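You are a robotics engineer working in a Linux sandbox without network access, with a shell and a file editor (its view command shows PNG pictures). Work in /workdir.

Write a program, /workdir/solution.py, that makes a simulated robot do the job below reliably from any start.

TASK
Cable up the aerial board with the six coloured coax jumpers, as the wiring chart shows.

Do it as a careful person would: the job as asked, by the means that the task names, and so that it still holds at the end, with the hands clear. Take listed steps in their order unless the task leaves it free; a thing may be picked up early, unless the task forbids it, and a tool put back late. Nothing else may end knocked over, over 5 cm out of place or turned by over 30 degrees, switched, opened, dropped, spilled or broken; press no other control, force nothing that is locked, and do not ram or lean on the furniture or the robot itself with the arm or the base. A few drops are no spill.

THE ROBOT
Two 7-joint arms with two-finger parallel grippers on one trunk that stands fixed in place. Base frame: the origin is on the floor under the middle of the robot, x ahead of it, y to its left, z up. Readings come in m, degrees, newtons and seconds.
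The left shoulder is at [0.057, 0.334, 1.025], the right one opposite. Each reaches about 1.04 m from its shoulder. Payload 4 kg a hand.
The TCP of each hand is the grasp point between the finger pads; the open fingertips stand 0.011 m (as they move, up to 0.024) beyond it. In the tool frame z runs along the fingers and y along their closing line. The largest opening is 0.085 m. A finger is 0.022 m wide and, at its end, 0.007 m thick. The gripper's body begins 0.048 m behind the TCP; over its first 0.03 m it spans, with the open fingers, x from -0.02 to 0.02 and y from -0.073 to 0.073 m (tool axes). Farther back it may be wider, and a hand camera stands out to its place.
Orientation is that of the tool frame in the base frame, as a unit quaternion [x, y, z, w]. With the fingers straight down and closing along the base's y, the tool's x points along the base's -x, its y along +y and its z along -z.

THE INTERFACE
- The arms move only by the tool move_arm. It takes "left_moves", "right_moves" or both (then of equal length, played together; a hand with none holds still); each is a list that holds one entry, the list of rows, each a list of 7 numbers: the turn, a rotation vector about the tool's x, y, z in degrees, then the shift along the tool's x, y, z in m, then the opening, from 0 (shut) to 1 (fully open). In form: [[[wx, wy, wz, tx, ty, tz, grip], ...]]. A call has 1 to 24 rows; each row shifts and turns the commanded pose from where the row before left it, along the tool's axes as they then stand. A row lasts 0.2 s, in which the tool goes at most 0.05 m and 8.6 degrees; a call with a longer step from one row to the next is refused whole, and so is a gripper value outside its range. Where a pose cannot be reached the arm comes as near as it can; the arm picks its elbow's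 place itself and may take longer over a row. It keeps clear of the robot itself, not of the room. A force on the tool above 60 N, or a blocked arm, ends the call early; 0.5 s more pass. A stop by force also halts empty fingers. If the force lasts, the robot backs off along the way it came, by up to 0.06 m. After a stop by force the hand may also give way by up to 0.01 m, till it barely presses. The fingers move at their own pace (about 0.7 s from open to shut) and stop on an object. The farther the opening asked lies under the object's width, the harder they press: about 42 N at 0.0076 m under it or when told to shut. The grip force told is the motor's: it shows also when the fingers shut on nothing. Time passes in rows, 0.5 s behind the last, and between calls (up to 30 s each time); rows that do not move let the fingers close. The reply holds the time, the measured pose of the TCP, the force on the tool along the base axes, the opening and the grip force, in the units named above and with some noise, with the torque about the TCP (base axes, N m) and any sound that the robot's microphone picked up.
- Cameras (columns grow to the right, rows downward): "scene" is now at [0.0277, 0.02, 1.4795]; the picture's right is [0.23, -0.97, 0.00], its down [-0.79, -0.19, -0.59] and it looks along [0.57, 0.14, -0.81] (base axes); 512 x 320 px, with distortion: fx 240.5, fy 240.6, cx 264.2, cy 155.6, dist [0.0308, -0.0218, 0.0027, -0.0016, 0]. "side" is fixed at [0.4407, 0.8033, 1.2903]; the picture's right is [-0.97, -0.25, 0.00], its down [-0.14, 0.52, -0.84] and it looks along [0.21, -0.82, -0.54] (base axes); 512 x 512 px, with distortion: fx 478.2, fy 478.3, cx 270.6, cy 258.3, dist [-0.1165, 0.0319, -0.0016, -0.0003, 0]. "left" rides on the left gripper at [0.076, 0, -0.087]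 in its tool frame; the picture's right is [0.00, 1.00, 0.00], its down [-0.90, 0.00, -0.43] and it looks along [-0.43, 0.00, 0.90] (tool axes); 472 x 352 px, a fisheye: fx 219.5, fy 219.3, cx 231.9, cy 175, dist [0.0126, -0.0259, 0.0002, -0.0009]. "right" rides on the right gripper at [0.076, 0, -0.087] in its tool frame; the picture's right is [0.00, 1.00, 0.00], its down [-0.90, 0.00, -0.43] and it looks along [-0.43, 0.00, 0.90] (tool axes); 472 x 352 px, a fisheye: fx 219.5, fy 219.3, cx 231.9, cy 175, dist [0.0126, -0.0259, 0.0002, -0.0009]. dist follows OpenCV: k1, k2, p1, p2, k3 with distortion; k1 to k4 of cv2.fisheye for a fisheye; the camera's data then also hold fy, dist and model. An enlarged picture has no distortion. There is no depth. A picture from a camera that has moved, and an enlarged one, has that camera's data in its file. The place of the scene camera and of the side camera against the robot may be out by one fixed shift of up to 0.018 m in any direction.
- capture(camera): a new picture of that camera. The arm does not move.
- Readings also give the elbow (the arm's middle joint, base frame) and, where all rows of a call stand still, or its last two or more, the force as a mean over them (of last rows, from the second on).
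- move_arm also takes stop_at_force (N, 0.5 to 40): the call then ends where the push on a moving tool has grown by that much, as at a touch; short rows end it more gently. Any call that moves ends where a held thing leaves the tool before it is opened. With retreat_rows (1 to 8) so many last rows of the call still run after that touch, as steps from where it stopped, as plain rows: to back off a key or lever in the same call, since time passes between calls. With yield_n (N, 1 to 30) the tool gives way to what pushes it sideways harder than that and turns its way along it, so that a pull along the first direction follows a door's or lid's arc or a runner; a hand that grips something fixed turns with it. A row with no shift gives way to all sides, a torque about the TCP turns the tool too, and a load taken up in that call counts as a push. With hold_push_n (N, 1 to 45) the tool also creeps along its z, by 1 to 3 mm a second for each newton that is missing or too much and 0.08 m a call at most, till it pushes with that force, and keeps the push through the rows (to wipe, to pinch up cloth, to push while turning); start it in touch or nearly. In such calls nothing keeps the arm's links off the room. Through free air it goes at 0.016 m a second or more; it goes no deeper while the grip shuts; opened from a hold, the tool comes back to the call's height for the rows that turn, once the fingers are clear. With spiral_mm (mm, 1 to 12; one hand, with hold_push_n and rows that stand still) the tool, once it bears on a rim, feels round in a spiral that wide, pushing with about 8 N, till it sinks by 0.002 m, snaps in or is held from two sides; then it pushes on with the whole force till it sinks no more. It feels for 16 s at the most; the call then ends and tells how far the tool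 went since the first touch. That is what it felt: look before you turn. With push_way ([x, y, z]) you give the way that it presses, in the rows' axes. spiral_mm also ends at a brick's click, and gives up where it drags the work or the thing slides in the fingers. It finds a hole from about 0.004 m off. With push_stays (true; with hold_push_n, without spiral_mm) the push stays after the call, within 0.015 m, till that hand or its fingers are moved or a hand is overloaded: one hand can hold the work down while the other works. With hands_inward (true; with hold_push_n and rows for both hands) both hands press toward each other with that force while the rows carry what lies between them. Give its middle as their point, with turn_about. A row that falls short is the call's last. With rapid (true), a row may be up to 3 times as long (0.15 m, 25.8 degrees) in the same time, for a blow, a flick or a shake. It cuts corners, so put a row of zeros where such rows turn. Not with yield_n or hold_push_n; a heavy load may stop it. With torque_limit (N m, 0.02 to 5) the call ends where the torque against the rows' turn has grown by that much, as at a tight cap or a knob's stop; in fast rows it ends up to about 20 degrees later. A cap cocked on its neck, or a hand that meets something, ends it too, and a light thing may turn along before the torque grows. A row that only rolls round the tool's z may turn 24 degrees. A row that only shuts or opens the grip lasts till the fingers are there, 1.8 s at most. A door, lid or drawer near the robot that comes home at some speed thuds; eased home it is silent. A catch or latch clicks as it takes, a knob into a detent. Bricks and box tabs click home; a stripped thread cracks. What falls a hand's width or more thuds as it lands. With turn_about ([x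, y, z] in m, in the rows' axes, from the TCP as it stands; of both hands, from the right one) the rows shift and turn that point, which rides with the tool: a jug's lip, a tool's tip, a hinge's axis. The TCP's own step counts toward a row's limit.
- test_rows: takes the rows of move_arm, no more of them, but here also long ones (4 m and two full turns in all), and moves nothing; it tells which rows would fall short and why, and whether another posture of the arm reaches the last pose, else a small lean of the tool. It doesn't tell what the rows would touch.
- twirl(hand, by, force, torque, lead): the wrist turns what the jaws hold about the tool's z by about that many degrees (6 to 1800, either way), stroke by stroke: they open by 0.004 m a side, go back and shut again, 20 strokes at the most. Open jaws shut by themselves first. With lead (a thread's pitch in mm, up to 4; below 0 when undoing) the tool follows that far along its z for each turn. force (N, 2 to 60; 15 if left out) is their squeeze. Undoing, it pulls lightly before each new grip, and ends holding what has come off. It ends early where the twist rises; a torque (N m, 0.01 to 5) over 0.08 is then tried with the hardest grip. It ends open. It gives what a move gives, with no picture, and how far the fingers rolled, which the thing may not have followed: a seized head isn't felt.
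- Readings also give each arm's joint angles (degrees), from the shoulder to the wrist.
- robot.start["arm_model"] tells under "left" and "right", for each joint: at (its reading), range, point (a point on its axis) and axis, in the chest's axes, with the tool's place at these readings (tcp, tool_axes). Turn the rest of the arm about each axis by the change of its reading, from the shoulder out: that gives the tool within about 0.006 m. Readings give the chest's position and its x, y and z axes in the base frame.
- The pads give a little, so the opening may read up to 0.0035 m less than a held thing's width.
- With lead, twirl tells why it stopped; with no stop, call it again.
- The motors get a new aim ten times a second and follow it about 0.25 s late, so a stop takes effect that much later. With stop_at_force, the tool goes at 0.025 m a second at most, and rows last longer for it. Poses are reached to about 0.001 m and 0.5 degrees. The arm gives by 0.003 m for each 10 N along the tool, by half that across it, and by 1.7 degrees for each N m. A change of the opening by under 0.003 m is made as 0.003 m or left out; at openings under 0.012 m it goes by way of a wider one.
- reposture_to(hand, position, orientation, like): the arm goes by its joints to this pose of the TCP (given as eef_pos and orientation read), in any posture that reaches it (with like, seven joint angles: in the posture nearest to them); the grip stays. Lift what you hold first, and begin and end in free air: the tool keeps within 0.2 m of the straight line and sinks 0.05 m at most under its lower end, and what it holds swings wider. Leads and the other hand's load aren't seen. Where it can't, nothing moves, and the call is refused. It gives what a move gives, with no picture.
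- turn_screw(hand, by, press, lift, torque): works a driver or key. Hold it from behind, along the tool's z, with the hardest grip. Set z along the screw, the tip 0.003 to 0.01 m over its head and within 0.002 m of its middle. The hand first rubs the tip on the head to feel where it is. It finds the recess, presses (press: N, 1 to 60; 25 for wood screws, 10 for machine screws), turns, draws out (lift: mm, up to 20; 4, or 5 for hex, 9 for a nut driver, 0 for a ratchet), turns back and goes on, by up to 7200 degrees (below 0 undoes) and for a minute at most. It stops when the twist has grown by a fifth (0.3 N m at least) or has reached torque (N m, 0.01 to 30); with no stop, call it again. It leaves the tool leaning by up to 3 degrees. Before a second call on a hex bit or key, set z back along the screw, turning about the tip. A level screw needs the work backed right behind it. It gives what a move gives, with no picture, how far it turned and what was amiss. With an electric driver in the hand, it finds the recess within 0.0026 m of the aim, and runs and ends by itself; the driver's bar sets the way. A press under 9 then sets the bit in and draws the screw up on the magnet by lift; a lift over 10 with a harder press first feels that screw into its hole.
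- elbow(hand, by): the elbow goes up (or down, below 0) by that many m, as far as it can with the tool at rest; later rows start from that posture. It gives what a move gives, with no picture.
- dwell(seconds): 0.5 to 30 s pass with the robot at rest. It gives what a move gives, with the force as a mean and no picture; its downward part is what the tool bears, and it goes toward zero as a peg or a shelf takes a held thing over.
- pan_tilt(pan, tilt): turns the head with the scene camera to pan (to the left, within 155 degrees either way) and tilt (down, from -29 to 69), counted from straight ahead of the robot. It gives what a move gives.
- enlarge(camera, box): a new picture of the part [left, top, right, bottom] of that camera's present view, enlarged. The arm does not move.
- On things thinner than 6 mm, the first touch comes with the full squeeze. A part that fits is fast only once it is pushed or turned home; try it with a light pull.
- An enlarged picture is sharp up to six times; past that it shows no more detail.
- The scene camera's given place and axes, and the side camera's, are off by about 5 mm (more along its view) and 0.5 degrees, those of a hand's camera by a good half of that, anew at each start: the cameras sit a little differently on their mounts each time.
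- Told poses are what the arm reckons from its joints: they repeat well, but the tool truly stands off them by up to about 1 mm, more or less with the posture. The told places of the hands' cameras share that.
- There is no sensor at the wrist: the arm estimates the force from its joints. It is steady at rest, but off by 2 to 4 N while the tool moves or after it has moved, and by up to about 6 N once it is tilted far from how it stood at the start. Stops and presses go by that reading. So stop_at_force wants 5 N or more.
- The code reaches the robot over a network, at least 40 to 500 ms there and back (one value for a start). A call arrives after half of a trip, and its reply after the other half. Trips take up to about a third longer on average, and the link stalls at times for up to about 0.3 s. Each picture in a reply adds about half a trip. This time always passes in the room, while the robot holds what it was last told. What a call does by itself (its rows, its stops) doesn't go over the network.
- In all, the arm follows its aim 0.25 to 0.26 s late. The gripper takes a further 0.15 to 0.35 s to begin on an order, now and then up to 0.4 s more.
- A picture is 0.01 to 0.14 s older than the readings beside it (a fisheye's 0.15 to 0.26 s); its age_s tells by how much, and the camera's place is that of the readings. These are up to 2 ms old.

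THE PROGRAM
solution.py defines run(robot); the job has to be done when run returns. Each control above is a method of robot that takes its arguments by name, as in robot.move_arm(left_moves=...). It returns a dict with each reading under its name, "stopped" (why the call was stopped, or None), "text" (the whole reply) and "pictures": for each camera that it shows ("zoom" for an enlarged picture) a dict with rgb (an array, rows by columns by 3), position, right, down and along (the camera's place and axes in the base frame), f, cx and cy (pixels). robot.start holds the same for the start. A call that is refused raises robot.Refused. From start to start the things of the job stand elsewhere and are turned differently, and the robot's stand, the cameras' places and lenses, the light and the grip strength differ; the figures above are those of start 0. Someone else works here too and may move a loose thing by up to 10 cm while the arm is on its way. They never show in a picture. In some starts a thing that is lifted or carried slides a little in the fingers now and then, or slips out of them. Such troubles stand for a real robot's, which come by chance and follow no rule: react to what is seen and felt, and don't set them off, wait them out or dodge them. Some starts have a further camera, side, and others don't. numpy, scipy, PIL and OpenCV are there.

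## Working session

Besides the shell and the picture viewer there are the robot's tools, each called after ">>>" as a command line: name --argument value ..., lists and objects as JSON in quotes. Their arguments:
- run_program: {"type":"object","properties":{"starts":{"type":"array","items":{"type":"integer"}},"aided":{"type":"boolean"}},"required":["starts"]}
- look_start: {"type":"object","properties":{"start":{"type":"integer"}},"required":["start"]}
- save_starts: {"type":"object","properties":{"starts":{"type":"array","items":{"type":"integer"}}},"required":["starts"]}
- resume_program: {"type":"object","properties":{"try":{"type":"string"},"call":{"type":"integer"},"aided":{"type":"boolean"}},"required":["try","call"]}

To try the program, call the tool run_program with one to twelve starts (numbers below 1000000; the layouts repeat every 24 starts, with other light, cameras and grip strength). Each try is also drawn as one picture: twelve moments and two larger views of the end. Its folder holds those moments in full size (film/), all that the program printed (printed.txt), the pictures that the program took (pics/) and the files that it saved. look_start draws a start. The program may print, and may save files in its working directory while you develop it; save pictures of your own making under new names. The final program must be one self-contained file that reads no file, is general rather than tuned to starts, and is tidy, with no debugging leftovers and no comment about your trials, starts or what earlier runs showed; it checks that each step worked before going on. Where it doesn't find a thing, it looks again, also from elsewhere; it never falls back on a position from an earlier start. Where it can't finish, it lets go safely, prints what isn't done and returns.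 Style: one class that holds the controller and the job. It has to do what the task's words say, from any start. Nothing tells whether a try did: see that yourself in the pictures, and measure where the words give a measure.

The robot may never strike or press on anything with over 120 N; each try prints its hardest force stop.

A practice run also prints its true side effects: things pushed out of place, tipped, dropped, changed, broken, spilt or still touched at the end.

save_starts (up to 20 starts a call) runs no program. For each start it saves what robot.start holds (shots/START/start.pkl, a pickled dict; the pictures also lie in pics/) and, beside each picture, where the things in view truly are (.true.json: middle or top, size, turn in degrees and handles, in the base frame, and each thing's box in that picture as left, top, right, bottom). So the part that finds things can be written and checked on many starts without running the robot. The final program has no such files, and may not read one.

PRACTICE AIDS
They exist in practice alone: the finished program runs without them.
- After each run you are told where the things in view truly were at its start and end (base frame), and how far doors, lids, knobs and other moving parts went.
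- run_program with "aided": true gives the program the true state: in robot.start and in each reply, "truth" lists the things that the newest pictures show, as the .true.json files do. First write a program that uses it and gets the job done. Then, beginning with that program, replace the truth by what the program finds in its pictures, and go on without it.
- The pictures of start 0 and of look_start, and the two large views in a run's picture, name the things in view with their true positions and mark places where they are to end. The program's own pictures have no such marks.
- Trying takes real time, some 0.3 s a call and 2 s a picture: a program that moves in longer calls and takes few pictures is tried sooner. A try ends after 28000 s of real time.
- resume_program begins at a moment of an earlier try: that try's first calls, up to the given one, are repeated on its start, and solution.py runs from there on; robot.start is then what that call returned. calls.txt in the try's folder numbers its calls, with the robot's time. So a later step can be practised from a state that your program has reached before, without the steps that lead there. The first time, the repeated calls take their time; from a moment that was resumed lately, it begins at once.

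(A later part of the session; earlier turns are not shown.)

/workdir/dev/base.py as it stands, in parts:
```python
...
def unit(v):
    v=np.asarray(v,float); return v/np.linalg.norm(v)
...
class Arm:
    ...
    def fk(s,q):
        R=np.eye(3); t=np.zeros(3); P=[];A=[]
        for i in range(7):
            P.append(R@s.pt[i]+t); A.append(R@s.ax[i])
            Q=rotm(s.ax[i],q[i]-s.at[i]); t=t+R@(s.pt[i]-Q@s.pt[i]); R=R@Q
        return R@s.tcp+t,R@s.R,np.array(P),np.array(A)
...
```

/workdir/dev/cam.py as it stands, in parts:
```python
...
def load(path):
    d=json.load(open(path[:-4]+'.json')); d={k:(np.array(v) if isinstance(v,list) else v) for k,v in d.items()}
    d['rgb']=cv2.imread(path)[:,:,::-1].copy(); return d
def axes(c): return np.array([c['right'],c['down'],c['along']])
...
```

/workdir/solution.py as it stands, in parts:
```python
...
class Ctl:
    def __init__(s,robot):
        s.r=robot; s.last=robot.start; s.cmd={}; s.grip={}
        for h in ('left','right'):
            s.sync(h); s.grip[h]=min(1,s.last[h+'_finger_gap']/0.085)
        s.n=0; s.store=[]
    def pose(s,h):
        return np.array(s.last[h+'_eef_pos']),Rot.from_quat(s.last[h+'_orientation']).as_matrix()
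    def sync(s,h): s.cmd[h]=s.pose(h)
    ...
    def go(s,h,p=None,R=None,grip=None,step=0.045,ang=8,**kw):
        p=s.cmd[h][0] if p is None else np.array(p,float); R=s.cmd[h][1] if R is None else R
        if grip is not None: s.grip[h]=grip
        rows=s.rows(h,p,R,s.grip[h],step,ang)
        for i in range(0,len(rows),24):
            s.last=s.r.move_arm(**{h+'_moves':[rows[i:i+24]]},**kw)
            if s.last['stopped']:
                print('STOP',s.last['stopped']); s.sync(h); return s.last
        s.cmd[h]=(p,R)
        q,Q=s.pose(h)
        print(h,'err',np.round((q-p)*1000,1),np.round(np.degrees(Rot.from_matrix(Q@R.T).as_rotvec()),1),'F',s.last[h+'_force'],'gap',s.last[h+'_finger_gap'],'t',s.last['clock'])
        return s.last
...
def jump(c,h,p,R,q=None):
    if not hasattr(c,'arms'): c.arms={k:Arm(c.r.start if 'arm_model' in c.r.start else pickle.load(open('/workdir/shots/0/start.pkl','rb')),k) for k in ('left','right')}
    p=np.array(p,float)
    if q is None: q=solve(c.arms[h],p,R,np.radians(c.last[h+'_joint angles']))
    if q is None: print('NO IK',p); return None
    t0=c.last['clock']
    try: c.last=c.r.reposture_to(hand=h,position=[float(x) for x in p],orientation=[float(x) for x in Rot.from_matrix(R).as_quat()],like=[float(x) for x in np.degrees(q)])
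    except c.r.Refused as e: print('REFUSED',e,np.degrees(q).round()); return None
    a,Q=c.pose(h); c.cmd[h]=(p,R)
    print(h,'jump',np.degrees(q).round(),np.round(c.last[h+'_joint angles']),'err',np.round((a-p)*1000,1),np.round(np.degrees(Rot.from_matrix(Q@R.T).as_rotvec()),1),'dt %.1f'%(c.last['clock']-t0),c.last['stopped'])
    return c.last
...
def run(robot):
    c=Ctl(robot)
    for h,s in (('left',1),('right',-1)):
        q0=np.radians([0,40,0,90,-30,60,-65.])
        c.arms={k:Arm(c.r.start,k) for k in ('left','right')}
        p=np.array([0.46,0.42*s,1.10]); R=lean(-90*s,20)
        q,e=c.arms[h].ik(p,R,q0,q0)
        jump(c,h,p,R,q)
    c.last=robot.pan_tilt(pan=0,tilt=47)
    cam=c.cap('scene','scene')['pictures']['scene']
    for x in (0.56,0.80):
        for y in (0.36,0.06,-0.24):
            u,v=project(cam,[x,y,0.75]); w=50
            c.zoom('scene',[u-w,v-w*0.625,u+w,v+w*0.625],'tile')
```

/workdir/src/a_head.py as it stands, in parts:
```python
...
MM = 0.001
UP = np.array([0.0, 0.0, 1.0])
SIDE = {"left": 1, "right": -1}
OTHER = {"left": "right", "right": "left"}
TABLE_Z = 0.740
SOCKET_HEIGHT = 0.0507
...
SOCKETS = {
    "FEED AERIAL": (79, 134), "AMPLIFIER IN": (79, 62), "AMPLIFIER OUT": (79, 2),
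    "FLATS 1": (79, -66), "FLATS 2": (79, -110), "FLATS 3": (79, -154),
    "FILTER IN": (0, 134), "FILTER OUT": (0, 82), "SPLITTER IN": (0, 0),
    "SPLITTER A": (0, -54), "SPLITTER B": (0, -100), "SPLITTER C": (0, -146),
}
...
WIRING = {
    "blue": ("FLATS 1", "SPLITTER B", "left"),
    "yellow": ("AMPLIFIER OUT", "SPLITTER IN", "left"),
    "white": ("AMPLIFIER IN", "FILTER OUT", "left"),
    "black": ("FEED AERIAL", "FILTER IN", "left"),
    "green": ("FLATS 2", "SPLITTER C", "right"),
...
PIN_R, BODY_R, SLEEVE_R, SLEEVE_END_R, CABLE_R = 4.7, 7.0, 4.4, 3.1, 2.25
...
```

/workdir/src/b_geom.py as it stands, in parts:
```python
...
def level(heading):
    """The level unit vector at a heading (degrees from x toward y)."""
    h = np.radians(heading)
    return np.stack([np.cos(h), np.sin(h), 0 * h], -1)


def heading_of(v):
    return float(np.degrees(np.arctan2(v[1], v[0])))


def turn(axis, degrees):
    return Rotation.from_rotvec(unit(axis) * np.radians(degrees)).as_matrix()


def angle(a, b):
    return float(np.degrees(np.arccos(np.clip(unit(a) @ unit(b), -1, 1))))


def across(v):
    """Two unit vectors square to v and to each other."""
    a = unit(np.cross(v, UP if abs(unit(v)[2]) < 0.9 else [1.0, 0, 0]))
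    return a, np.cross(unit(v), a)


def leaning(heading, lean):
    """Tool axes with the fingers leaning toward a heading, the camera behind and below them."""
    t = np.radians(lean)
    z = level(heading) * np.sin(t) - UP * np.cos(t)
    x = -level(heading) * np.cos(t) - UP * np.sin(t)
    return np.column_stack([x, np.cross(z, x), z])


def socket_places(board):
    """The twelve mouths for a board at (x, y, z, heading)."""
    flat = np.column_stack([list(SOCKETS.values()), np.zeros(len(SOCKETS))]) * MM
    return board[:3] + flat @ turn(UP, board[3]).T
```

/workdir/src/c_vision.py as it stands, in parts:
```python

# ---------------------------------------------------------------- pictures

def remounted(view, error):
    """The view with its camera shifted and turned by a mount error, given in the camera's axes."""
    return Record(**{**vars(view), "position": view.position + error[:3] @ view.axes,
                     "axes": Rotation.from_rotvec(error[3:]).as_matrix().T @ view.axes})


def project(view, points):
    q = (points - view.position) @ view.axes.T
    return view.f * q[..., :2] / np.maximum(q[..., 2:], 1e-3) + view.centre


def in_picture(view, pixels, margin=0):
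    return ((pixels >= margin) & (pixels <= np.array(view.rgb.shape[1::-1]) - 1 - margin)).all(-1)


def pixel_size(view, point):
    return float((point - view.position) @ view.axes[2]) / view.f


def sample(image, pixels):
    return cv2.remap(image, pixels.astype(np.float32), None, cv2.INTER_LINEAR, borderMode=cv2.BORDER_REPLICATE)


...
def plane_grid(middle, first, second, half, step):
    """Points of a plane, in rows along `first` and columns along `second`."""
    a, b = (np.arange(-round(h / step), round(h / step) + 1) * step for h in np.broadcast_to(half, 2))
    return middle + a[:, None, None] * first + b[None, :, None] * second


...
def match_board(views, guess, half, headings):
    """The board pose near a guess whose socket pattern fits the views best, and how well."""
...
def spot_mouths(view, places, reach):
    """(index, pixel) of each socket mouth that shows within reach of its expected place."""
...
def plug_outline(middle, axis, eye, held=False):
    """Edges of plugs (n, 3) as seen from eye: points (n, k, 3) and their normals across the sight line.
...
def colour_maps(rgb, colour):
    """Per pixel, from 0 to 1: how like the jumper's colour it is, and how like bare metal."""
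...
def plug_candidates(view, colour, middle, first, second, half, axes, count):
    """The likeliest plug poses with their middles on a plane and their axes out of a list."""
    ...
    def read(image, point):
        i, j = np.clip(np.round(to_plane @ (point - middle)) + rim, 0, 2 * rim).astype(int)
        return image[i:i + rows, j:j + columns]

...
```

```bash
cd /workdir && cat >> src/a_head.py <<'EOF'
SEATED = 12.3 * MM  # a seated plug's middle stands so far over the socket's mouth
LEAST_FIT = {"white": 0.43, "black": 0.38, "blue": 0.28, "green": 0.28, "red": 0.28, "yellow": 0.28}

UPPER_ARM, FOREARM, HAND = 0.4208, 0.3144, 0.3095
FULL_GAP = 0.085
PAD_END = 0.0245  # the fingertips stand so far beyond the TCP when they are shut on a plug
# The grip for plugging, in the tool frame: the plug lies across the pads' corner at 45 degrees.
GRIP_MIDDLE = np.array([0.003, 0.0, 0.0185])
GRIP_AXIS = np.array([1.0, 0.0, 1.0]) / np.sqrt(2)
EOF
cat > src/d_arm.py <<'EOF'


# ---------------------------------------------------------------- arms

def shoulder(hand):
    return np.array([0.06, 0.335 * SIDE[hand], 1.025])


def stretch(hand, position, axes):
    """The distance from shoulder to wrist for tool poses."""
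    return np.linalg.norm(position - HAND * axes[..., 2] - shoulder(hand), axis=-1)


def posture(hand, position, axes):
    """The most comfortable joint angles for a tool pose (None if there are none), and their discomfort."""
    span = position - HAND * axes[:, 2] - shoulder(hand)
    reach = np.linalg.norm(span)
    if not 0.28 < reach < 0.731:
        return None, np.inf
    out = span / reach
    along = (UPPER_ARM ** 2 - FOREARM ** 2 + reach ** 2) / (2 * reach)
    sideways = unit(np.cross(UP, out))
    swivel = np.radians(np.arange(-21.0, 61, 4))
    bend = np.cos(swivel)[:, None] * np.cross(out, sideways) + SIDE[hand] * np.sin(swivel)[:, None] * sideways
    elbow = along * out + np.sqrt(UPPER_ARM ** 2 - along ** 2) * bend
    hinge = unit(np.cross(elbow, span - elbow))
    upper, fore = (np.stack([np.cross(hinge, z), hinge, z], -1) for z in (unit(elbow), unit(span - elbow)))
    first = Rotation.from_matrix(upper).as_euler("ZYZ", degrees=True)
    first = np.where(np.abs(first[:, :1]) > 100, first * [1, -1, 1] + [180, 0, 180], first)
    last = Rotation.from_matrix(fore.transpose(0, 2, 1) @ (axes * [-1, -1, 1])).as_euler("ZYZ", degrees=True)
    joints = np.column_stack([first, np.full(len(swivel), angle(elbow[0], span - elbow[0])), last])
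    joints = (joints * np.array([-SIDE[hand], 1, SIDE[hand], 1, SIDE[hand], 1, SIDE[hand]]) + 180) % 360 - 180
    room = ([175, 126, 175, 145, 175, 117, 175] - np.abs(joints)).min(1)
    cost = (((swivel - 0.15) / 0.7) ** 2 + (np.maximum(35 - joints[:, 5], 0) / 20) ** 2
            + (np.maximum(35 - room, 0) / 20) ** 2 + (joints[:, 6] / 250) ** 2 + np.where(room < 8, np.inf, 0))
    best = cost.argmin()
    return (joints[best], float(cost[best])) if np.isfinite(cost[best]) else (None, np.inf)


def gripper_points(gap):
    """Points on the outside of the gripper, its camera and the wrist, in the tool frame."""
    h = gap / 2 / MM
    rings = [(11, h, 24), (11, h + 7, 24), (11, h + 9, 12), (13, h + 17, 3), (14, h + 26, -13), (19, h + 42, -28),
             (20, 70, -50), (30, 70, -78), (38, 38, -110), (40, 40, -160), (42, 42, -220)]
    points = [(i * x, j * y, z) for x, y, z in rings for i in (-1, 0, 1) for j in (-1, 1)]
    points += [(i * x, 0, z) for x, _, z in rings[6:] for i in (-1, 1)]
    points += itertools.product((55, 80, 105), (-28, 0, 28), (-70, -115))
    return np.array(points) * MM


def box(middle, heading, half):
    return Record(middle=np.asarray(middle, float), axes=turn(UP, heading), half=np.asarray(half, float))


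def clearance(points, boxes):
    """The least distance from sets of points (..., k, 3) to boxes; below zero inside one."""
    least = np.full(points.shape[:-2], np.inf)
    for b in boxes:
        d = np.abs((points - b.middle) @ b.axes) - b.half
        least = np.minimum(least, (np.linalg.norm(np.maximum(d, 0), axis=-1) + np.minimum(d.max(-1), 0)).min(-1))
    return least
EOF
cat > dev/t_kin.py <<'EOF'
exec(open('/workdir/dev/base.py').read()); fkArm=Arm
exec(open('/workdir/dev/lib.py').read())
s=pickle.load(open('shots/0/start.pkl','rb'))
flip=np.diag([-1.,-1,1])
for h,p,R in [('left',[.46,.42,1.1],leaning(-90,20)),('right',[.46,-.42,1.1],leaning(90,20)),('left',[.72,-.12,.82],leaning(-80,45)),('right',[.58,-.15,.82],leaning(0,45)),('right',[.6,.22,.82],leaning(0,45)),
  ('right',[.62,0,.97],leaning(0,45)),('right',[.62,0,1.14],leaning(0,35)),('left',[.62,0,1.19],leaning(-70,45)@flip),('left',[.62,0,1.14],leaning(-80,35)),('left',[.6,.3,.77],leaning(0,45)@flip),('left',[.6,.3,.77],leaning(0,20)@flip),('left',[.82,.17,.77],leaning(-60,30)@flip)]:
    q,c=posture(h,np.array(p),R)
    if q is None: print(h,p,None); continue
    t,Q,_,_=fkArm(s,h).fk(np.radians(q)); print(h,p,q.round(),round(c,2),((t-p)*1000).round(),round(np.degrees(Rotation.from_matrix(Q@R.T).magnitude()),1))
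EOF
python dev/t_kin.py
```

```text
left [0.46, 0.42, 1.1] [-43.  19. -26.  78. -11.  91. -72.] 0.27 [-4. -9.  2.] 0.0
right [0.46, -0.42, 1.1] [-43.  19. -26.  78. -11.  91. -72.] 0.27 [-4.  9.  2.] 0.0
left [0.72, -0.12, 0.82] [ 18.  68.  -8.  50. -45.  47. -92.] 0.14 [-1. -6.  2.] 0.0
right [0.58, -0.15, 0.82] [ 24.  41. -11. 125. 133.  38.  22.] 0.55 [-2.  5.  1.] 0.0
right [0.6, 0.22, 0.82] [ 55.  64. -12.  59.  68.  52.  79.] 0.1 [-2.  4.  2.] 0.0
right [0.62, 0, 0.97] [ 32.  34. -19.  94.  73.  42.  82.] 0.11 [-3.  3.  2.] 0.0
right [0.62, 0, 1.14] [ 31.  28. -19.  63.  36.  67. 126.] 0.26 [-4.  3.  2.] 0.0
left [0.62, 0, 1.19] [  4.  27. -19.  62. -28.  64.  57.] 0.06 [-4. -5.  2.] 0.0
left [0.62, 0, 1.14] [  12.   35.  -10.   51.  -25.   77. -118.] 0.22 [-2. -6.  1.] 0.0
left [0.6, 0.3, 0.77] [ -12.   52.  -24.  130.  158.   48. -154.] 1.45 [-3. -5.  4.] 0.0
left [0.6, 0.3, 0.77] [-20.  48. -37. 109.  77.  28. -72.] 0.4 [-6. -5.  6.] 0.0
left [0.82, 0.17, 0.77] [ -1.  71. -12.  44. -19.  51.  69.] 0.08 [-1. -6.  2.] 0.0
```

```bash
cd /workdir && sed -i 's/GRIP_MIDDLE = np.array(\[0.003, 0.0, 0.0185\])/GRIP_MIDDLE = np.array([0.0045, 0.0, 0.02])/' src/a_head.py && cat >> src/a_head.py <<'EOF'
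HALF_TURN = np.diag([-1.0, -1.0, 1.0])  # rolls the tool so that its camera changes sides

STATION = np.array([0.63, 0.0, 0.98])  # where a plug hangs when it is handed over
ALOFT_Z = 1.0  # an empty hand clears everything on the board at this height
CARRY_Z = 1.18  # and a hanging jumper at this one
EOF
cat >> src/d_arm.py <<'EOF'


def aloft(hand, position, axes, height):
    """The pose straight above another one, leaning outward as far as the arm's reach asks."""
    position = np.append(position[:2], max(height, position[2]))
    hinge = np.cross(position - shoulder(hand), UP)
    for lean in range(0, 70, 3):
        leaned = turn(hinge, lean) @ axes
        if stretch(hand, position, leaned) < 0.70:
            break
    return position, leaned


def pose_for(middle, axes, grip=GRIP_MIDDLE):
    """The tool pose that puts a point of the tool frame at a place."""
    return middle - axes @ grip, axes


def backed(pose, distance):
    return pose[0] - distance * pose[1][:, 2], pose[1]


def aligned(axes, inner, outer):
    """The least turn of the tool that points a direction of its frame along one of the base frame."""
    return turn(np.cross(axes @ inner, outer), angle(axes @ inner, outer)) @ axes


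def lying_grasps(plug, gap):
    """Ways to pinch a lying plug: tool positions, tool axes, and how awkward each is."""
    lean, roll, skew, flip = (a.reshape(-1, 1) for a in np.meshgrid(
        np.radians(np.arange(-45, 46, 7.5)), np.radians(np.arange(-16, 17, 4)), np.radians([-12, -6, 0, 6, 12]),
        [1, -1]))
    along = Rotation.from_rotvec(skew * UP).apply(plug.axis)
    flat = unit(np.cross(UP, along))
    closing = flat * np.cos(roll) + np.cross(along, flat) * np.sin(roll)
    down = np.cross(closing, along)
    z = along * np.sin(lean) + down * np.cos(lean)
    axes = np.stack([flip * np.cross(closing, z), flip * closing, z], -1)
    tips = np.array(list(itertools.product((-0.011, 0.011), (-0.015, 0.015), [PAD_END])))
    start = plug.middle - PAD_END * z + 0.007 * lean * np.cross(closing, z)
    lowest = start[:, 2] + (axes[:, 2] @ tips.T).min(1)
    position = start + down * ((plug.middle[2] - 6.2 * MM - lowest) / down[:, 2])[:, None]
    awkward = np.abs(np.degrees(roll)) / 5 + np.abs(np.degrees(skew)) / 8 + (np.degrees(lean) / 40) ** 2
    return position, axes, awkward[:, 0]
EOF
cat > src/e_job.py <<'EOF'


class Cabler:
    """The robot's controller and the job. A step that fails raises RuntimeError."""

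    def __init__(self, robot):
        self.robot = robot
        self.now = robot.start
        self.lens = {name: dict(robot.start["pictures"][name], size=robot.start["pictures"][name]["rgb"].shape[1::-1])
                     for name in ("scene", "left", "right")}
        self.mount = {}
        for hand in SIDE:
            (position, axes), camera = self.pose(hand), self.as_view(self.lens[hand])
            self.mount[hand] = (axes.T @ (camera.position - position), camera.axes @ axes)
        self.mount_error = {name: np.zeros(6) for name in self.lens}
        self.opening = {hand: FULL_GAP for hand in SIDE}
        self.held = {hand: None for hand in SIDE}
        self.board = None
        self.fixtures = []
        self.seated = set()
        self.colour = None

    # ------------------------------------------------------------ moving

    def pose(self, hand):
        return np.array(self.now[hand + "_eef_pos"]), Rotation.from_quat(self.now[hand + "_orientation"]).as_matrix()

    def act(self, control, **arguments):
        """Calls a control that gives readings."""
        try:
            self.now = getattr(self.robot, control)(**arguments)
        except self.robot.Refused as refusal:
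            raise RuntimeError(f"{control} was refused: {refusal}") from None
        if self.now["stopped"] and "stop_at_force" not in arguments:
            raise RuntimeError(f"{control} was stopped: {self.now['stopped']}")

    def shift(self, goals, speed=0.16, rest=0, **options):
        """Shifts the aim of each hand by what lies between its pose and its goal, on an eased straight line."""
        legs = {}
        for hand, (position, axes) in goals.items():
            here, frame = self.pose(hand)
            legs[hand] = (frame.T @ (position - here), Rotation.from_matrix(frame.T @ axes).as_rotvec())
        count = int(1 + max(max(np.linalg.norm(way) / (0.2 * speed), np.degrees(np.linalg.norm(spin)) / 5.5)
                            for way, spin in legs.values()))
        t = np.linspace(0, 1, count + 1)
        done = 3 * t ** 2 - 2 * t ** 3
        rows = {}
        for hand, (way, spin) in legs.items():
            part = np.diff(done)[:, None]
            steps = np.hstack([np.degrees(spin) * part, Rotation.from_rotvec(-spin * done[:-1, None]).apply(way) * part])
            rows[hand + "_moves"] = [[*row, self.opening[hand] / FULL_GAP] for row in steps.tolist() + [[0] * 6] * rest]
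        for first in range(0, count + rest, 24):
            self.act("move_arm", **{name: [r[first:first + 24]] for name, r in rows.items()}, **options)
            if self.now["stopped"]:
                break

    def miss(self, goals):
        """How far the hands stand from their goals; a turn counts with a lever of 5 cm."""
        return max(np.linalg.norm(self.pose(hand)[0] - position)
                   + 0.05 * Rotation.from_matrix(self.pose(hand)[1].T @ axes).magnitude()
                   for hand, (position, axes) in goals.items())

    def move(self, goals, within=0.004, speed=0.16, rest=0):
        """Moves hands through free air to {hand: (position, axes)}."""
        for _ in range(3):
            self.shift(goals, speed, rest)
            if self.miss(goals) < within:
                return
        if self.miss(goals) > max(2 * within, 0.006):
            raise RuntimeError("a hand fell short of its goal")

    def travel(self, hand, pose):
        """Takes a hand by its joints to a pose high above the table, in a comfortable posture."""
        joints, _ = posture(hand, *pose)
        if joints is None:
            raise RuntimeError(f"the {hand} arm has no posture for its goal")
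        self.act("reposture_to", hand=hand, position=pose[0].tolist(), like=joints.tolist(),
                 orientation=Rotation.from_matrix(pose[1]).as_quat().tolist())

    def grip(self, hand, opening):
        """Opens or shuts the fingers and gives the gap that they reach."""
        self.opening[hand] = opening
        self.act("move_arm", **{hand + "_moves": [[[0] * 6 + [opening / FULL_GAP]] * 3]})
        return self.now[hand + "_finger_gap"]

    def park(self, hand, roll=None):
        """Takes a hand up and out to its side, clear of the board and of the scene camera's view."""
        position, axes = self.pose(hand)
        if position[2] < ALOFT_Z - 0.02:
            self.move({hand: aloft(hand, position, axes, ALOFT_Z)}, 0.01)
        place = np.array([0.47, 0.42 * SIDE[hand], 1.12])
        if np.linalg.norm(position - place) > 0.02:
            choices = [turn(UP, -SIDE[hand] * heading) @ leaning(-90 * SIDE[hand], 0) for heading in (0, 90, 180)]
            roll = self.now[hand + "_joint angles"][6] if roll is None else roll
            axes = min(choices, key=lambda a: abs(posture(hand, place, a)[0][6] - roll))
            self.travel(hand, (place, axes))

    # ------------------------------------------------------------ looking

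    @staticmethod
    def as_view(picture):
        return Record(rgb=picture["rgb"], position=np.array(picture["position"]), f=picture["f"],
                      axes=np.array([picture[k] for k in ("right", "down", "along")]),
                      centre=np.array([picture["cx"], picture["cy"]]))

    def raw_look(self, camera, point, width):
        """An enlarged picture of so many metres round a point, with the camera's place as it is told."""
        lens = self.lens[camera]
        if camera == "scene":
            eye, frame = self.as_view(lens).position, self.as_view(lens).axes
        else:
            position, axes = self.pose(camera)
            eye, frame = position + axes @ self.mount[camera][0], self.mount[camera][1] @ axes.T
        ray = frame @ (point - eye)
        off = np.arctan2(np.hypot(*ray[:2]), ray[2])
        pixel = lens["f"] * unit(ray[:2]) * (np.tan(off) if camera == "scene" else off) + [lens["cx"], lens["cy"]]
        size = np.array(lens["size"])
        half = lens["f"] * width / 2 / (ray[2] if camera == "scene" else np.linalg.norm(ray))
        half = np.minimum(half * (size / size[0] if camera == "scene" else 1), size / 2)
        pixel = np.clip(pixel, half, size - half)
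        reply = self.robot.enlarge(camera=camera, box=[int(round(v)) for v in (*(pixel - half), *(pixel + half))])
        return self.as_view(reply["pictures"]["zoom"])

    def look(self, camera, point, width):
        return remounted(self.raw_look(camera, point, width), self.mount_error[camera])

    def table_tiles(self):
        """The middles of six scene pictures that cover the table within the arms' reach."""
        y = 0.03 if self.board is None else self.board[1] + 0.02
        return [np.array([x, y + dy, TABLE_Z]) for x in (0.57, 0.82) for dy in (0.31, 0.0, -0.31)]

    # ------------------------------------------------------------ the board

    def survey(self):
        """Finds the board and the tray, and sets the three cameras right by the board's sockets."""
        self.act("pan_tilt", pan=0, tilt=47)
        self.lens["scene"].update(self.robot.capture(camera="scene")["pictures"]["scene"])
        shots = [("scene", self.raw_look("scene", tile, 0.42)) for tile in self.table_tiles()]
        guess = np.array([0.65, 0.03, TABLE_Z + SOCKET_HEIGHT, 0])
        board, fit = match_board([view for _, view in shots], guess, (0.17, 0.22), np.arange(-30, 30.5))
        if fit < 3.5:
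            raise RuntimeError("the aerial board was not found")
        middle = socket_places(board).mean(0)
        for hand, side in SIDE.items():
            for axes in (leaning(0, 30), leaning(-60 * side, 30) @ HALF_TURN,
                         leaning(-90 * side, 12), leaning(-75 * side, 38)):
                eye = middle - 0.27 * axes @ self.mount[hand][1][2]
                position = eye - axes @ self.mount[hand][0]
                if posture(hand, position, axes)[0] is not None:
                    self.travel(hand, (position, axes))
                    self.act("dwell", seconds=0.5)
                    shots.append((hand, self.raw_look(hand, middle, 0.33)))
            self.park(hand)
        guesses = [board if camera == "scene" else match_board([view], board, (0.04, 0.04), [-2, -1, 0, 1, 2])[0]
                   for camera, view in shots]
        self.board = board
        for reach in (0.005, 0.002):
            self.adjust(shots, guesses, reach)
            guesses = [self.board] * len(shots)
        self.fixtures = self.board_boxes() + self.tray_boxes(
            [remounted(view, self.mount_error["scene"]) for camera, view in shots if camera == "scene"])

    def adjust(self, shots, guesses, reach):
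        """Fits the board's pose and the cameras' mount errors to the socket mouths in all shots."""
        seen = []
        for (camera, view), guess in zip(shots, guesses):
            mouths = spot_mouths(remounted(view, self.mount_error[camera]), socket_places(guess), reach)
            if mouths:
                seen.append((camera, view, [m[0] for m in mouths], np.array([m[1] for m in mouths])))
        cameras = list(self.mount_error)

        def misfits(x):
            places, errors = socket_places(x[:4]), dict(zip(cameras, x[4:].reshape(-1, 6)))
            return [(project(remounted(view, errors[camera]), places[index]) - pixels)
                    * pixel_size(view, places.mean(0)) / MM for camera, view, index, pixels in seen]

        def residuals(x):
            return np.concatenate([m.ravel() for m in misfits(x)] + [30 * x[4:]])

        start = np.concatenate([self.board, *self.mount_error.values()])
        x = least_squares(residuals, start, loss="soft_l1", f_scale=0.4, x_scale=[MM] * 3 + [0.3] + [MM] * 18).x
        for camera in cameras:
            good = [(np.hypot(*m.T) < 1.2).sum() for m, s in zip(misfits(x), seen) if s[0] == camera]
            if sum(good) < (8 if camera == "scene" else 16):
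                raise RuntimeError(f"the {camera} camera saw too few sockets")
        self.board, self.mount_error = x[:4], dict(zip(cameras, x[4:].reshape(-1, 6)))

    def socket(self, name):
        return socket_places(self.board)[list(SOCKETS).index(name)]

    def table_z(self):
        return self.board[2] - SOCKET_HEIGHT

    def board_boxes(self):
        """The base plate and the two rows of modules."""
        spans = [((-67, 137), (-188, 161), -30), ((-53, 14), (-172, 157), -8), ((60, 135), (-181, 154), -8)]
        return [box(self.board[:3] + turn(UP, self.board[3]) @ [np.mean(x), np.mean(y), top - 50] * MM, self.board[3],
                    np.array([np.ptp(x) / 2, np.ptp(y) / 2, 50]) * MM) for x, y, top in spans]

    def tray_boxes(self, views):
        """The blue tray: the ground on which both its foot and its rim lie within its outline."""
        step, rim, inside = 2 * MM, 0.047, []
        for height in (0, rim):
            grid = plane_grid(np.array([0.75, 0.1, self.table_z() + height]), level(0), level(90), (0.35, 0.6), step)
            blue = np.any([(sample(colour_maps(v.rgb, "blue")[0], project(v, grid)) > 0.3)
                           & in_picture(v, project(v, grid)) for v in views], 0).astype(np.uint8)
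            blobs, _ = cv2.findContours(cv2.dilate(blue, np.ones((2, 2))), cv2.RETR_EXTERNAL, cv2.CHAIN_APPROX_SIMPLE)
            if not blobs:
                return []
            inside.append(cv2.fillConvexPoly(0 * blue, cv2.convexHull(max(blobs, key=cv2.contourArea)), 1))
        ground = grid[(inside[0] & inside[1]) > 0]
        if len(ground) * step ** 2 < 0.012:
            return []
        middle, size, heading = cv2.minAreaRect(ground[:, :2].astype(np.float32))
        return [box([*middle, self.table_z()], heading, [size[0] / 2, size[1] / 2, rim])]

    def cable_boxes(self):
        """The room that the jumpers on the board take up."""
        ends = [(self.socket(back), self.socket(front)) for back, front, _ in WIRING.values() if back in self.seated]
        return [box((a + b) / 2, heading_of(a - b), [np.linalg.norm(a - b) / 2 + 0.01, 0.012, 0.12]) for a, b in ends]

    # ------------------------------------------------------------ picking a jumper up

    def lying_plugs(self, view, middle, half, count):
        """Plugs of the present colour that lie on the table round a point, the clearest first."""
        middle = np.append(middle[:2], self.table_z() + BODY_R * MM)
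        guesses = plug_candidates(view, self.colour, middle, level(0), level(90), half,
                                  level(np.arange(0.0, 360, 10)), count)
        plugs = [fit_plug([view], self.colour, guess, 2 * MM * level(np.array([0, 90])), 0.1 * UP, blurs=(0.8, 0.4))
                 for guess in guesses if guess.score > LEAST_FIT[self.colour]]
        return distinct([p for p in plugs if p.score > LEAST_FIT[self.colour]])

    def search_table(self):
        """Both plugs of the present jumper, as the scene camera finds them."""
        plugs = []
        for tile in self.table_tiles():
            plugs += self.lying_plugs(self.look("scene", tile, 0.42), tile, (0.17, 0.2), 5)
        plugs = [p for p in distinct(plugs) if clearance(p.middle[None], self.fixtures) > 0]
        if not plugs:
            raise RuntimeError(f"the {self.colour} jumper was not found")
        return plugs[:2]

    def plan_grasp(self, plugs, others, hands, like=None):
        """The best way for one of the hands to take one of the lying plugs."""
        gap, best = 0.028, None
        for plug in plugs:
            positions, axes, awkward = lying_grasps(plug, gap)
            points = positions[:, None] + gripper_points(gap) @ axes.transpose(0, 2, 1)
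            loose = [box(p.middle, heading_of(p.axis), [0.022, 0.007, 0.007]) for p in others
                     if np.linalg.norm(p.middle - plug.middle) > 0.012]
            way = points[:, None] - np.array([0, 0.025, 0.05])[:, None, None] * axes[:, None, None, :, 2]
            room = np.minimum(clearance(way, self.fixtures).min(1), points[:, 18:, 2].min(1) - self.table_z())
            soft = clearance(way, loose + self.cable_boxes()).min(1)
            awkward = awkward + (np.maximum(0.010 - room, 0) + np.maximum(0.006 - soft, 0)) / 0.002
            if like is not None:
                awkward = awkward + np.degrees(Rotation.from_matrix(like.T @ axes).magnitude()) / 10
            for hand in hands:
                reach = np.maximum(*(stretch(hand, positions - d * axes[:, :, 2], axes) for d in (0, 0.05)))
                costs = awkward + np.maximum(reach - 0.70, 0) / 0.015 + np.where((room > 0.002) & (reach < 0.729), 0, np.inf)
                for k in np.argsort(costs)[:120]:
                    cost = costs[k] + posture(hand, positions[k], axes[k])[1]
                    if cost < (best.cost if best else np.inf):
                        best = Record(cost=cost, hand=hand, plug=plug, pose=(positions[k], axes[k]), gap=gap)
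        if best is None:
            raise RuntimeError(f"no hand can get at the {self.colour} jumper")
        return best

    def pick_up(self):
        """Takes the present jumper off the table by one plug."""
        for hand in SIDE:
            self.park(hand)
        plugs = self.search_table()
        grasp = self.plan_grasp(plugs, plugs, SIDE)
        hand = grasp.hand
        self.grip(hand, grasp.gap)
        self.travel(hand, aloft(hand, *backed(grasp.pose, 0.05), ALOFT_Z))
        for _ in range(3):
            self.move({hand: backed(grasp.pose, 0.05)}, rest=2)
            expected = grasp.plug
            near = self.lying_plugs(self.look(hand, expected.middle, 0.13), expected.middle, 0.03, 3)
            if not near:
                raise RuntimeError("the plug no longer lies where it was seen")
            plug = min(near, key=lambda p: np.linalg.norm(p.middle - expected.middle))
            grasp = self.plan_grasp([plug], distinct(near + plugs), [hand], grasp.pose[1])
            if self.miss({hand: backed(grasp.pose, 0.05)}) < 0.015:
                break
        self.move({hand: backed(grasp.pose, 0.015)}, 0.002)
        self.shift({hand: grasp.pose}, stop_at_force=12)
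        if self.miss({hand: grasp.pose}) > 0.005:
            raise RuntimeError("the fingers met something on their way to the plug")
        self.take(hand, grasp.plug)
        self.move({hand: backed(self.pose(hand), 0.04)}, speed=0.08)
        self.move({hand: aloft(hand, *self.pose(hand), CARRY_Z)}, 0.01, speed=0.11)

    def take(self, hand, plug):
        """Shuts the fingers on a plug and notes how it lies in them."""
        position, axes = self.pose(hand)
        if abs(self.grip(hand, 0.0) - 2 * BODY_R * MM) > 0.003:
            self.grip(hand, 0.03)
            raise RuntimeError("the fingers did not shut on the plug")
        flat = np.array([1.0, 0.0, 1.0])
        self.held[hand] = Record(middle=flat * (axes.T @ (plug.middle - position)),
                                 axis=unit(flat * (axes.T @ plug.axis)), firm=False)

    # ------------------------------------------------------------ from hand to hand

    def heading(self, hand):
        """Where a hand's fingers lean when it plugs: from the side at the back row, from the front otherwise."""
        return self.board[3] - (80 * SIDE[hand] if hand == WIRING[self.colour][2] else 0)

    def held_plug(self, hand):
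        position, axes = self.pose(hand)
        return Record(middle=position + axes @ self.held[hand].middle, axis=axes @ self.held[hand].axis)

    def hanging_pose(self, hand):
        """The pose in which a hand lets its jumper's other plug hang at the station, and where that will be."""
        held = self.held[hand]
        if held.firm:
            heading, axes = self.heading(hand), leaning(self.heading(hand), 35)
        else:
            heading = -70 * SIDE[hand]
            axes = min((leaning(heading, 45) @ roll for roll in (np.eye(3), HALF_TURN)), key=lambda a: (a @ held.axis)[2])
        drop = 0.205 + 0.05 * (axes @ held.axis)[2]
        return pose_for(STATION + drop * UP - 0.03 * level(heading), axes, held.middle)

    def hanging_plug(self, view, expected, half, depths):
        """The plug of the present colour that hangs round a point, or None."""
        sight = unit(expected - view.position)
        first, second = across(sight)
        axes = unit(np.tan(np.radians(np.arange(-35, 36, 7)))[:, None] * first - UP)
        guesses = [guess for depth in depths for guess in
                   plug_candidates(view, self.colour, expected + depth * sight, first, second, half, axes, 2)]
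        guesses.sort(key=lambda guess: -guess.score)
        plugs = [fit_plug([view], self.colour, guess, [MM * first, MM * second, 0.008 * unit(guess.middle - view.position)],
                          [0.06 * sight, 0.15 * first]) for guess in guesses[:4]]
        plug = max(plugs, key=lambda p: p.score)
        return plug if plug.score > LEAST_FIT[self.colour] else None

    def take_hanging(self, hand):
        """Takes the plug that hangs from the other hand, in the grip for plugging."""
        holder = OTHER[hand]
        pose = self.hanging_pose(holder)
        if self.miss({holder: pose}) > 0.01:
            self.park(hand)
            self.travel(holder, pose)
        upright, ahead = leaning(self.heading(hand), 45), level(self.heading(hand))
        self.grip(hand, 0.06)
        self.travel(hand, pose_for(STATION - 0.15 * ahead + 0.05 * UP, upright))
        for aside, up in ((0, 0.04), (0.05, 0.0), (-0.05, 0.07), (0, -0.02)):
            self.move({hand: pose_for(STATION - 0.11 * ahead + aside * upright[:, 1] + up * UP, upright)}, rest=2)
            plug = self.hanging_plug(self.look(hand, STATION, 0.22), STATION, 0.085, np.arange(-0.07, 0.08, 0.02))
            if plug:
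                break
        else:
            raise RuntimeError("the hanging plug was not found")
        goal = None
        for _ in range(8):
            wanted = pose_for(plug.middle, aligned(upright, GRIP_AXIS, plug.axis))
            if goal is None or self.miss({hand: backed(wanted, 0.04)}) > 0.008:
                self.move({hand: backed(wanted, 0.04)}, rest=2)
                goal = wanted
            before, plug = plug, self.hanging_plug(self.look(hand, plug.middle, 0.1), plug.middle, 0.02, (-0.01, 0, 0.01))
            if plug is None:
                raise RuntimeError("the hanging plug was lost from sight")
            if np.linalg.norm(plug.middle - before.middle) < 0.002:
                break
        self.move({hand: pose_for(plug.middle, aligned(upright, GRIP_AXIS, plug.axis))}, 0.002, speed=0.05)
        self.take(hand, plug)
        self.check_grip(hand)

    def check_grip(self, hand):
        """Measures how the plug lies in a hand, and whether that grip will do for plugging."""
        position, axes = self.pose(hand)
        plug = self.held_plug(hand)
        view = self.look(hand, plug.middle, 0.07)
        plug = fit_plug([view], self.colour, plug, [3 * MM * axes[:, 0], 0.4 * MM * axes[:, 1], 3 * MM * axes[:, 2]],
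                        [0.1 * axes[:, 1], 0.01 * np.cross(axes[:, 1], plug.axis)], True, (1.2, 0.6, 0.3, 0.15))
        middle, axis = axes.T @ (plug.middle - position), axes.T @ plug.axis
        corner = np.array([0.011, 0, PAD_END]) - middle
        firm = (plug.score > 0.8 * LEAST_FIT[self.colour] and angle(axis, GRIP_AXIS) < 13
                and 0.002 < corner @ axis < 0.011 and np.linalg.norm(np.cross(corner, axis)) < 0.007)
        self.held[hand] = Record(middle=middle, axis=axis, firm=bool(firm))

    def hand_over(self, giver):
        """Lowers the giver's plug beside the other hand's and lets go, so that it hangs from that hand."""
        keeper = OTHER[giver]
        top = self.hanging_pose(keeper)
        kept = top[0] + top[1] @ self.held[keeper].middle
        axes = self.pose(giver)[1]
        apart = unit(level(self.heading(keeper)) - unit(axes[:, 2] * [1, 1, 0]))
        self.move({keeper: (top[0] - 0.06 * UP, top[1]),
                   giver: pose_for(kept + 0.12 * apart, axes, self.held[giver].middle)}, speed=0.1)
        self.move({keeper: top, giver: pose_for(kept + 0.09 * apart - 0.09 * UP, axes, self.held[giver].middle)}, speed=0.1)
        self.held[giver] = None
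        self.grip(giver, 0.06)
        position, axes = self.pose(giver)
        self.move({giver: (position - 0.1 * unit(axes[:, 2] * [1, 1, 0]) + 0.03 * UP, axes)})

    # ------------------------------------------------------------ plugging

    def over(self, hand, mouth, height):
        """The pose that holds a hand's plug upright, so high above where it is seated."""
        axes = aligned(leaning(self.heading(hand), 45), self.held[hand].axis, -UP)
        return pose_for(mouth + (SEATED + height) * UP, axes, self.held[hand].middle)

    def carry_to_board(self):
        """Brings both plugs over their sockets, the front one a little higher and nearer to the robot."""
        back, front, back_hand = WIRING[self.colour]
        front_hand = OTHER[back_hand]
        beside = self.socket(back) + 0.11 * unit(self.socket(front) - self.socket(back) - 0.04 * level(self.board[3]))
        apart = beside - self.socket(back)
        middle = (self.held_plug(back_hand).middle + self.held_plug(front_hand).middle) / 2
        lower = min(SIDE, key=lambda hand: self.held_plug(hand).middle[2])
        self.move({hand: self.over(hand, middle + sign * apart / 2, -0.035 if hand == lower else 0.035)
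                   for hand, sign in ((back_hand, -1), (front_hand, 1))}, speed=0.1)
        for heights in ((0.2, 0.22), (0.06, 0.1)):
            self.move({back_hand: self.over(back_hand, self.socket(back), heights[0]),
                       front_hand: self.over(front_hand, beside, heights[1])}, speed=0.11, rest=2)

    def plug_in(self, hand, name):
        """Presses the held plug into a socket till it clicks, tries it with a light pull and lets go."""
        mouth = self.socket(name)
        self.move({hand: self.over(hand, mouth, 0.06)}, speed=0.1, rest=2)
        view = self.look(hand, mouth, 0.07)
        for _, pixel in spot_mouths(view, [mouth], 0.004):
            ray = np.append((pixel - view.centre) / view.f, 1) @ view.axes
            mouth = view.position + ray * (mouth[2] - view.position[2]) / ray[2]
        self.move({hand: self.over(hand, mouth, 0.025)}, speed=0.08, rest=2)
        self.check_grip(hand)
        if not self.held[hand].firm:
            raise RuntimeError("the plug has shifted in the fingers")
        ahead = level(self.heading(hand))
        for forth, aside in ((0, 0), (1.8, 0), (-1.8, 0), (0, 1.6), (0, -1.6), (3.6, 0), (-3.6, 0)):
            aim = mouth + MM * (forth * ahead + aside * np.cross(UP, ahead))
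            self.move({hand: self.over(hand, aim, 0.013)}, 0.0006, speed=0.05)
            if self.press(hand, mouth, 0.0125) < 0.0072:
                break
            self.lift(hand, 0.0125)
        else:
            raise RuntimeError(f"the plug did not find its way into {name}")
        pushed, clicked = 0.0125, False
        for depth in (0.016, 0.004, 0.004):
            self.press(hand, mouth, depth)
            pushed, clicked = pushed + depth, self.heard("snap")
            if clicked:
                break
        sunk = 0.013 - (self.held_plug(hand).middle[2] - mouth[2] - SEATED)
        self.lift(hand, pushed - sunk + 0.001)
        if not clicked or self.heard("pop"):
            self.lift(hand, 0.025)
            raise RuntimeError(f"the plug did not click into {name}")
        self.seated.add(name)
        self.held[hand] = None
        self.grip(hand, 0.028)
        self.move({hand: backed(self.pose(hand), 0.09)}, 0.01, speed=0.08)

    def heard(self, sound):
        return sound in str(self.now.get("heard"))

    def lift(self, hand, by):
        position, axes = self.pose(hand)
        self.shift({hand: (position + by * UP, axes)}, speed=0.02)

    def press(self, hand, mouth, by):
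        """Lowers a hand's aim, and gives how far its plug then stands above where it is seated."""
        self.lift(hand, -by)
        return self.held_plug(hand).middle[2] - mouth[2] - SEATED

    # ------------------------------------------------------------ the job

    def next_step(self):
        """Does what the present jumper needs next, as it lies, hangs or is held."""
        back, front, back_hand = WIRING[self.colour]
        for hand in SIDE:
            if self.held[hand] and abs(self.now[hand + "_finger_gap"] - 2 * BODY_R * MM) > 0.003:
                self.held[hand] = None
        holders = [hand for hand in SIDE if self.held[hand]]
        loose = [hand for hand in holders if not self.held[hand].firm]
        if back in self.seated:
            self.plug_in(OTHER[back_hand], front)
        elif not holders:
            self.pick_up()
        elif len(holders) == 1:
            self.take_hanging(OTHER[holders[0]])
        elif loose:
            self.hand_over(max(loose, key=lambda hand: self.held_plug(hand).middle[2]))
        else:
            self.carry_to_board()
            self.plug_in(back_hand, back)

    def run(self):
        if self.board is None:
            for hand in SIDE:
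                self.park(hand)
            self.survey()
        for self.colour, (back, front, _) in WIRING.items():
            while front not in self.seated:
                self.next_step()
        for hand in SIDE:
            self.park(hand)


def run(robot):
    Cabler(robot).run()
EOF
cat >> src/c_vision.py <<'EOF'


def distinct(plugs):
    """Plugs, the clearest first, without those that repeat a clearer one."""
    kept = []
    for plug in sorted(plugs, key=lambda p: -p.score):
        if all(np.linalg.norm(plug.middle - other.middle) > 0.012 for other in kept):
            kept.append(plug)
    return kept
EOF
cat > dev/wrap.py <<'EOF'


# ======================================================== dev wrapper
import pickle, os, glob, traceback, time
np.set_printoptions(precision=4,suppress=True,linewidth=200)
class Proxy:
    def __init__(s,r): s._r=r; s.n=0; s.start=r.start; s.Refused=r.Refused; s.truth=r.start.get('truth'); s.clock=r.start.get('clock',0)
    def __getattr__(s,k):
        f=getattr(s._r,k)
        def g(**kw):
            rep=f(**kw); s.n+=1
            if rep.get('truth') is not None: s.truth=rep['truth']
            s.clock=rep.get('clock',s.clock)
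            if k in('move_arm','reposture_to','dwell'):
                extra=rep['text'].split('head pan, tilt')[-1].split('\n',1)[1:] 
                head=rep['text'].split('clock')[0].strip()
                if (extra and extra[0].strip()) or rep['stopped']: log('  !',k,rep['stopped'],'|',head[:200],'|',extra)
                if k=='reposture_to': vlog('   reposture',kw['hand'],np.round(kw['position'],3),np.round(kw['like']),np.round(rep[kw['hand']+'_joint angles']))
                if k=='move_arm':
                    for h in SIDE:
                        if h+'_moves' in kw: vlog('   move',h,len(kw[h+'_moves'][0]),rep[h+'_eef_pos'],np.round(rep[h+'_joint angles']),rep[h+'_force'],rep[h+'_finger_gap'])
            return rep
        return g
P=None; C=None; LOG=open('log.txt','w'); NV=[0]
def vlog(*a): print('%d %.0f'%(P.n,P.clock),*a,file=LOG,flush=True)
def log(*a): vlog(*a)
def say(*a): vlog(*a); print(*a)
def dump(name,obj): pickle.dump(obj,open(name,'wb'))
def true_plugs(): return [(np.array(t['centre']),t.get('tilt')) for t in (P.truth or []) if t['name']==f'{C.colour} coax plug']
def versus(m):
    T=true_plugs()
    if not T: return ''
    c,t=min(T,key=lambda x:np.linalg.norm(x[0]-m)); return 'err %s tilt %s'%(np.round((m-c)*1000,1),t)
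def overlay(view,plug,tag,held=False):
    im=view.rgb[:,:,::-1].copy()
    if plug is not None:
        Q,N=plug_outline(plug.middle[None],plug.axis[None],view.position,held)
        for u in project(view,Q[0]): cv2.circle(im,(int(u[0]*16),int(u[1]*16)),16,(255,0,255),-1,cv2.LINE_AA,4)
    cv2.imwrite('o_%04d_%s_%s.jpg'%(P.n,C.colour,tag),im)
def wrap(name,before=None,after=None):
    f=getattr(Cabler,name)
    def g(self,*a,**k):
        if before: before(self,*a,**k)
        r=f(self,*a,**k)
        if after: after(self,r,*a,**k)
        return r
    setattr(Cabler,name,g)
def keep_view(s,r,camera,point,width):
    s_last[0]=r; dump('v_%04d.pkl'%P.n,dict(view=vars(r),camera=camera,point=point,colour=s.colour,truth=true_plugs(),pose={h:s.pose(h) for h in SIDE},held={h:s.held[h] and vars(s.held[h]) for h in SIDE}))
s_last=[None]
def state(s):
    dump('s_%04d.pkl'%P.n,({k:v for k,v in vars(s).items() if k!='robot'},P.n)); log('== step',s.colour,{h:v and v.firm for h,v in s.held.items()},len(s.seated))
wrap('look',after=keep_view)
wrap('next_step',before=state)
for nm in ('pick_up','take_hanging','hand_over','carry_to_board','plug_in','unplug','lay_down','recover'):
    if hasattr(Cabler,nm): wrap(nm,before=lambda s,*a,nm=nm,**k: log(nm,*a))
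wrap('adjust',after=lambda s,r,*a: log('board',s.board,{k:np.round(v*1000,1) for k,v in s.mount_error.items()}))
wrap('survey',after=lambda s,r: log('fixtures',[(b.middle,round(heading_of(b.axes[:,0])),b.half) for b in s.fixtures[3:]]))
def a_lying(s,r,view,*a):
    for p in r: log('  lying',p.middle,round(heading_of(p.axis)),round(p.score,2),versus(p.middle))
    if view.rgb.shape[0]>400: overlay(view,r[0] if r else None,'lying')
wrap('lying_plugs',after=a_lying)
wrap('plan_grasp',after=lambda s,g,*a,**k: log('  grasp',g.hand,round(g.cost,1),g.pose[0],'z',g.pose[1][:,2],'y',g.pose[1][:,1],'x',g.pose[1][:,0],'D %.3f'%stretch(g.hand,*g.pose)))
def a_hang(s,p,view,*a):
    overlay(view,p,'hang'); log('  hanging',*((p.middle,p.axis,round(angle(p.axis,-UP)),round(p.score,2),versus(p.middle)) if p else (None,true_plugs())))
wrap('hanging_plug',after=a_hang)
_fit=fit_plug; LASTFIT=[None]
def fit_plug(*a,**k):
    LASTFIT[0]=_fit(*a,**k); return LASTFIT[0]
def a_grip(s,r,hand):
    p=s.held_plug(hand); h=s.held[hand]; overlay(s_last[0],p,'held',True)
    log('  held',hand,np.round(h.middle*1000,1),'ang %.1f'%(np.degrees(np.arctan2(h.axis[0],h.axis[2]))),h.firm,'score %.2f'%LASTFIT[0].score,'tilt %.0f'%angle(p.axis,-UP),versus(p.middle))
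wrap('check_grip',after=a_grip)
wrap('press',after=lambda s,r,hand,mouth,by: log('  press',by,'left %.1f'%(r*1000),s.now[hand+'_force'],'mouth',np.round((mouth-min(socket_places(s.board),key=lambda p:np.linalg.norm(p-mouth)))*1000,1),'off',np.round((s.held_plug(hand).middle-mouth)[:2]*1000,1)))
def run(robot):
    global P,C
    P=Proxy(robot)
    if 'arm_model' in robot.start and robot.start['clock']==0: C=Cabler(P)
    else:
        d,n=pickle.load(open(RESUME,'rb')); C=Cabler.__new__(Cabler); vars(C).update(d); C.robot=P; P.n=n
        if 'clock' in robot.start: C.now=robot.start
    try: HOOK(C) if HOOK else C.run()
    except Exception: say(traceback.format_exc()[-900:])
    say('end: calls',P.n,'clock',P.clock,'seated',len(C.seated))
EOF
cat > dev/build.sh <<'EOF'
#!/bin/bash
# usage: build.sh [final | resume-state-file]
cd /workdir
cat src/[a-e]_*.py > solution.py
if [ "$1" != final ]; then
  cat dev/wrap.py >> solution.py
  echo "RESUME='/workdir/$1'; HOOK=None" >> solution.py
  [ -n "$2" ] && cat "$2" >> solution.py
fi
python -m py_compile solution.py && wc -l solution.py
EOF
chmod +x dev/build.sh; dev/build.sh
```

```text
1065 solution.py
```

>>> run_program --starts '[4]' --aided true

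```text
start 4: the program ran to its end; ended at 217 s after 124 calls; force stops 0; side effects: blue jumper a is still touched; blue jumper b is still touched; blue jumper is still touched; picture: runs/013_start4/film.png
truly, at the start (base frame, m): black coax jumper middle [0.586, 0.261, 0.743]; black coax plug middle [0.669, 0.295, 0.747], turned -76.0 degrees; black coax plug middle [0.675, 0.247, 0.747], turned 94.0 degrees; white coax jumper middle [0.807, -0.048, 0.743]; white coax plug middle [0.862, -0.119, 0.747], turned 21.0 degrees; white coax plug middle [0.817, -0.137, 0.747], turned 22.0 degrees; yellow coax jumper middle [0.837, 0.269, 0.743]; yellow coax plug middle [0.748, 0.283, 0.747], turned -117.0 degrees; yellow coax plug middle [0.769, 0.327, 0.747], turned -117.0 degrees; red coax jumper middle [0.544, -0.241, 0.743]; red coax plug middle [0.632, -0.223, 0.747], turned -92.0 degrees; red coax plug middle [0.629, -0.271, 0.747], turned -93.0 degrees; blue coax jumper middle [0.854, 0.114, 0.743]; blue coax plug middle [0.818, 0.196, 0.747], turned 12.0 degrees; blue coax plug middle [0.866, 0.203, 0.747], turned 10.0 degrees; green coax jumper middle [0.801, -0.235, 0.743]
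truly, at the end (base frame, m): black coax jumper middle [0.586, 0.261, 0.743]; black coax plug middle [0.669, 0.295, 0.747], turned -76.0 degrees; black coax plug middle [0.675, 0.247, 0.747], turned 94.0 degrees; white coax jumper middle [0.808, -0.048, 0.743]; white coax plug middle [0.862, -0.119, 0.747], turned 21.0 degrees; white coax plug middle [0.817, -0.137, 0.747], turned 22.0 degrees; yellow coax jumper middle [0.837, 0.269, 0.743]; yellow coax plug middle [0.748, 0.283, 0.747], turned -117.0 degrees; yellow coax plug middle [0.769, 0.327, 0.747], turned -117.0 degrees; red coax jumper middle [0.544, -0.241, 0.743]; red coax plug middle [0.632, -0.223, 0.747], turned -92.0 degrees; red coax plug middle [0.629, -0.271, 0.747], turned -93.0 degrees; blue coax jumper middle [0.654, -0.016, 0.929]; blue coax plug middle [0.701, -0.017, 0.815], turned 153.0 degrees; blue coax plug middle [0.596, -0.056, 0.903], turned 158.0 degrees; green coax jumper middle [0.801, -0.235, 0.743]
Traceback (most recent call last):
  File "solution.py", line 1062, in run
    try: HOOK(C) if HOOK else C.run()
                              ~~~~~^^
  File "solution.py", line 974, in run
    self.next_step()
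    ~~~~~~~~~~~~~~^^
  File "solution.py", line 1024, in g
    r=f(self,*a,**k)
  File "solution.py", line 965, in next_step
    self.plug_in(back_hand, back)
    ~~~~~~~~~~~~^^^^^^^^^^^^^^^^^
  File "solution.py", line 1024, in g
    r=f(self,*a,**k)
  File "solution.py", line 916, in plug_in
    raise RuntimeError(f"the plug did not find its way into {name}")
RuntimeError: the plug did not find its way into FLATS 1

end: calls 124 clock 216.6 seated 0
```

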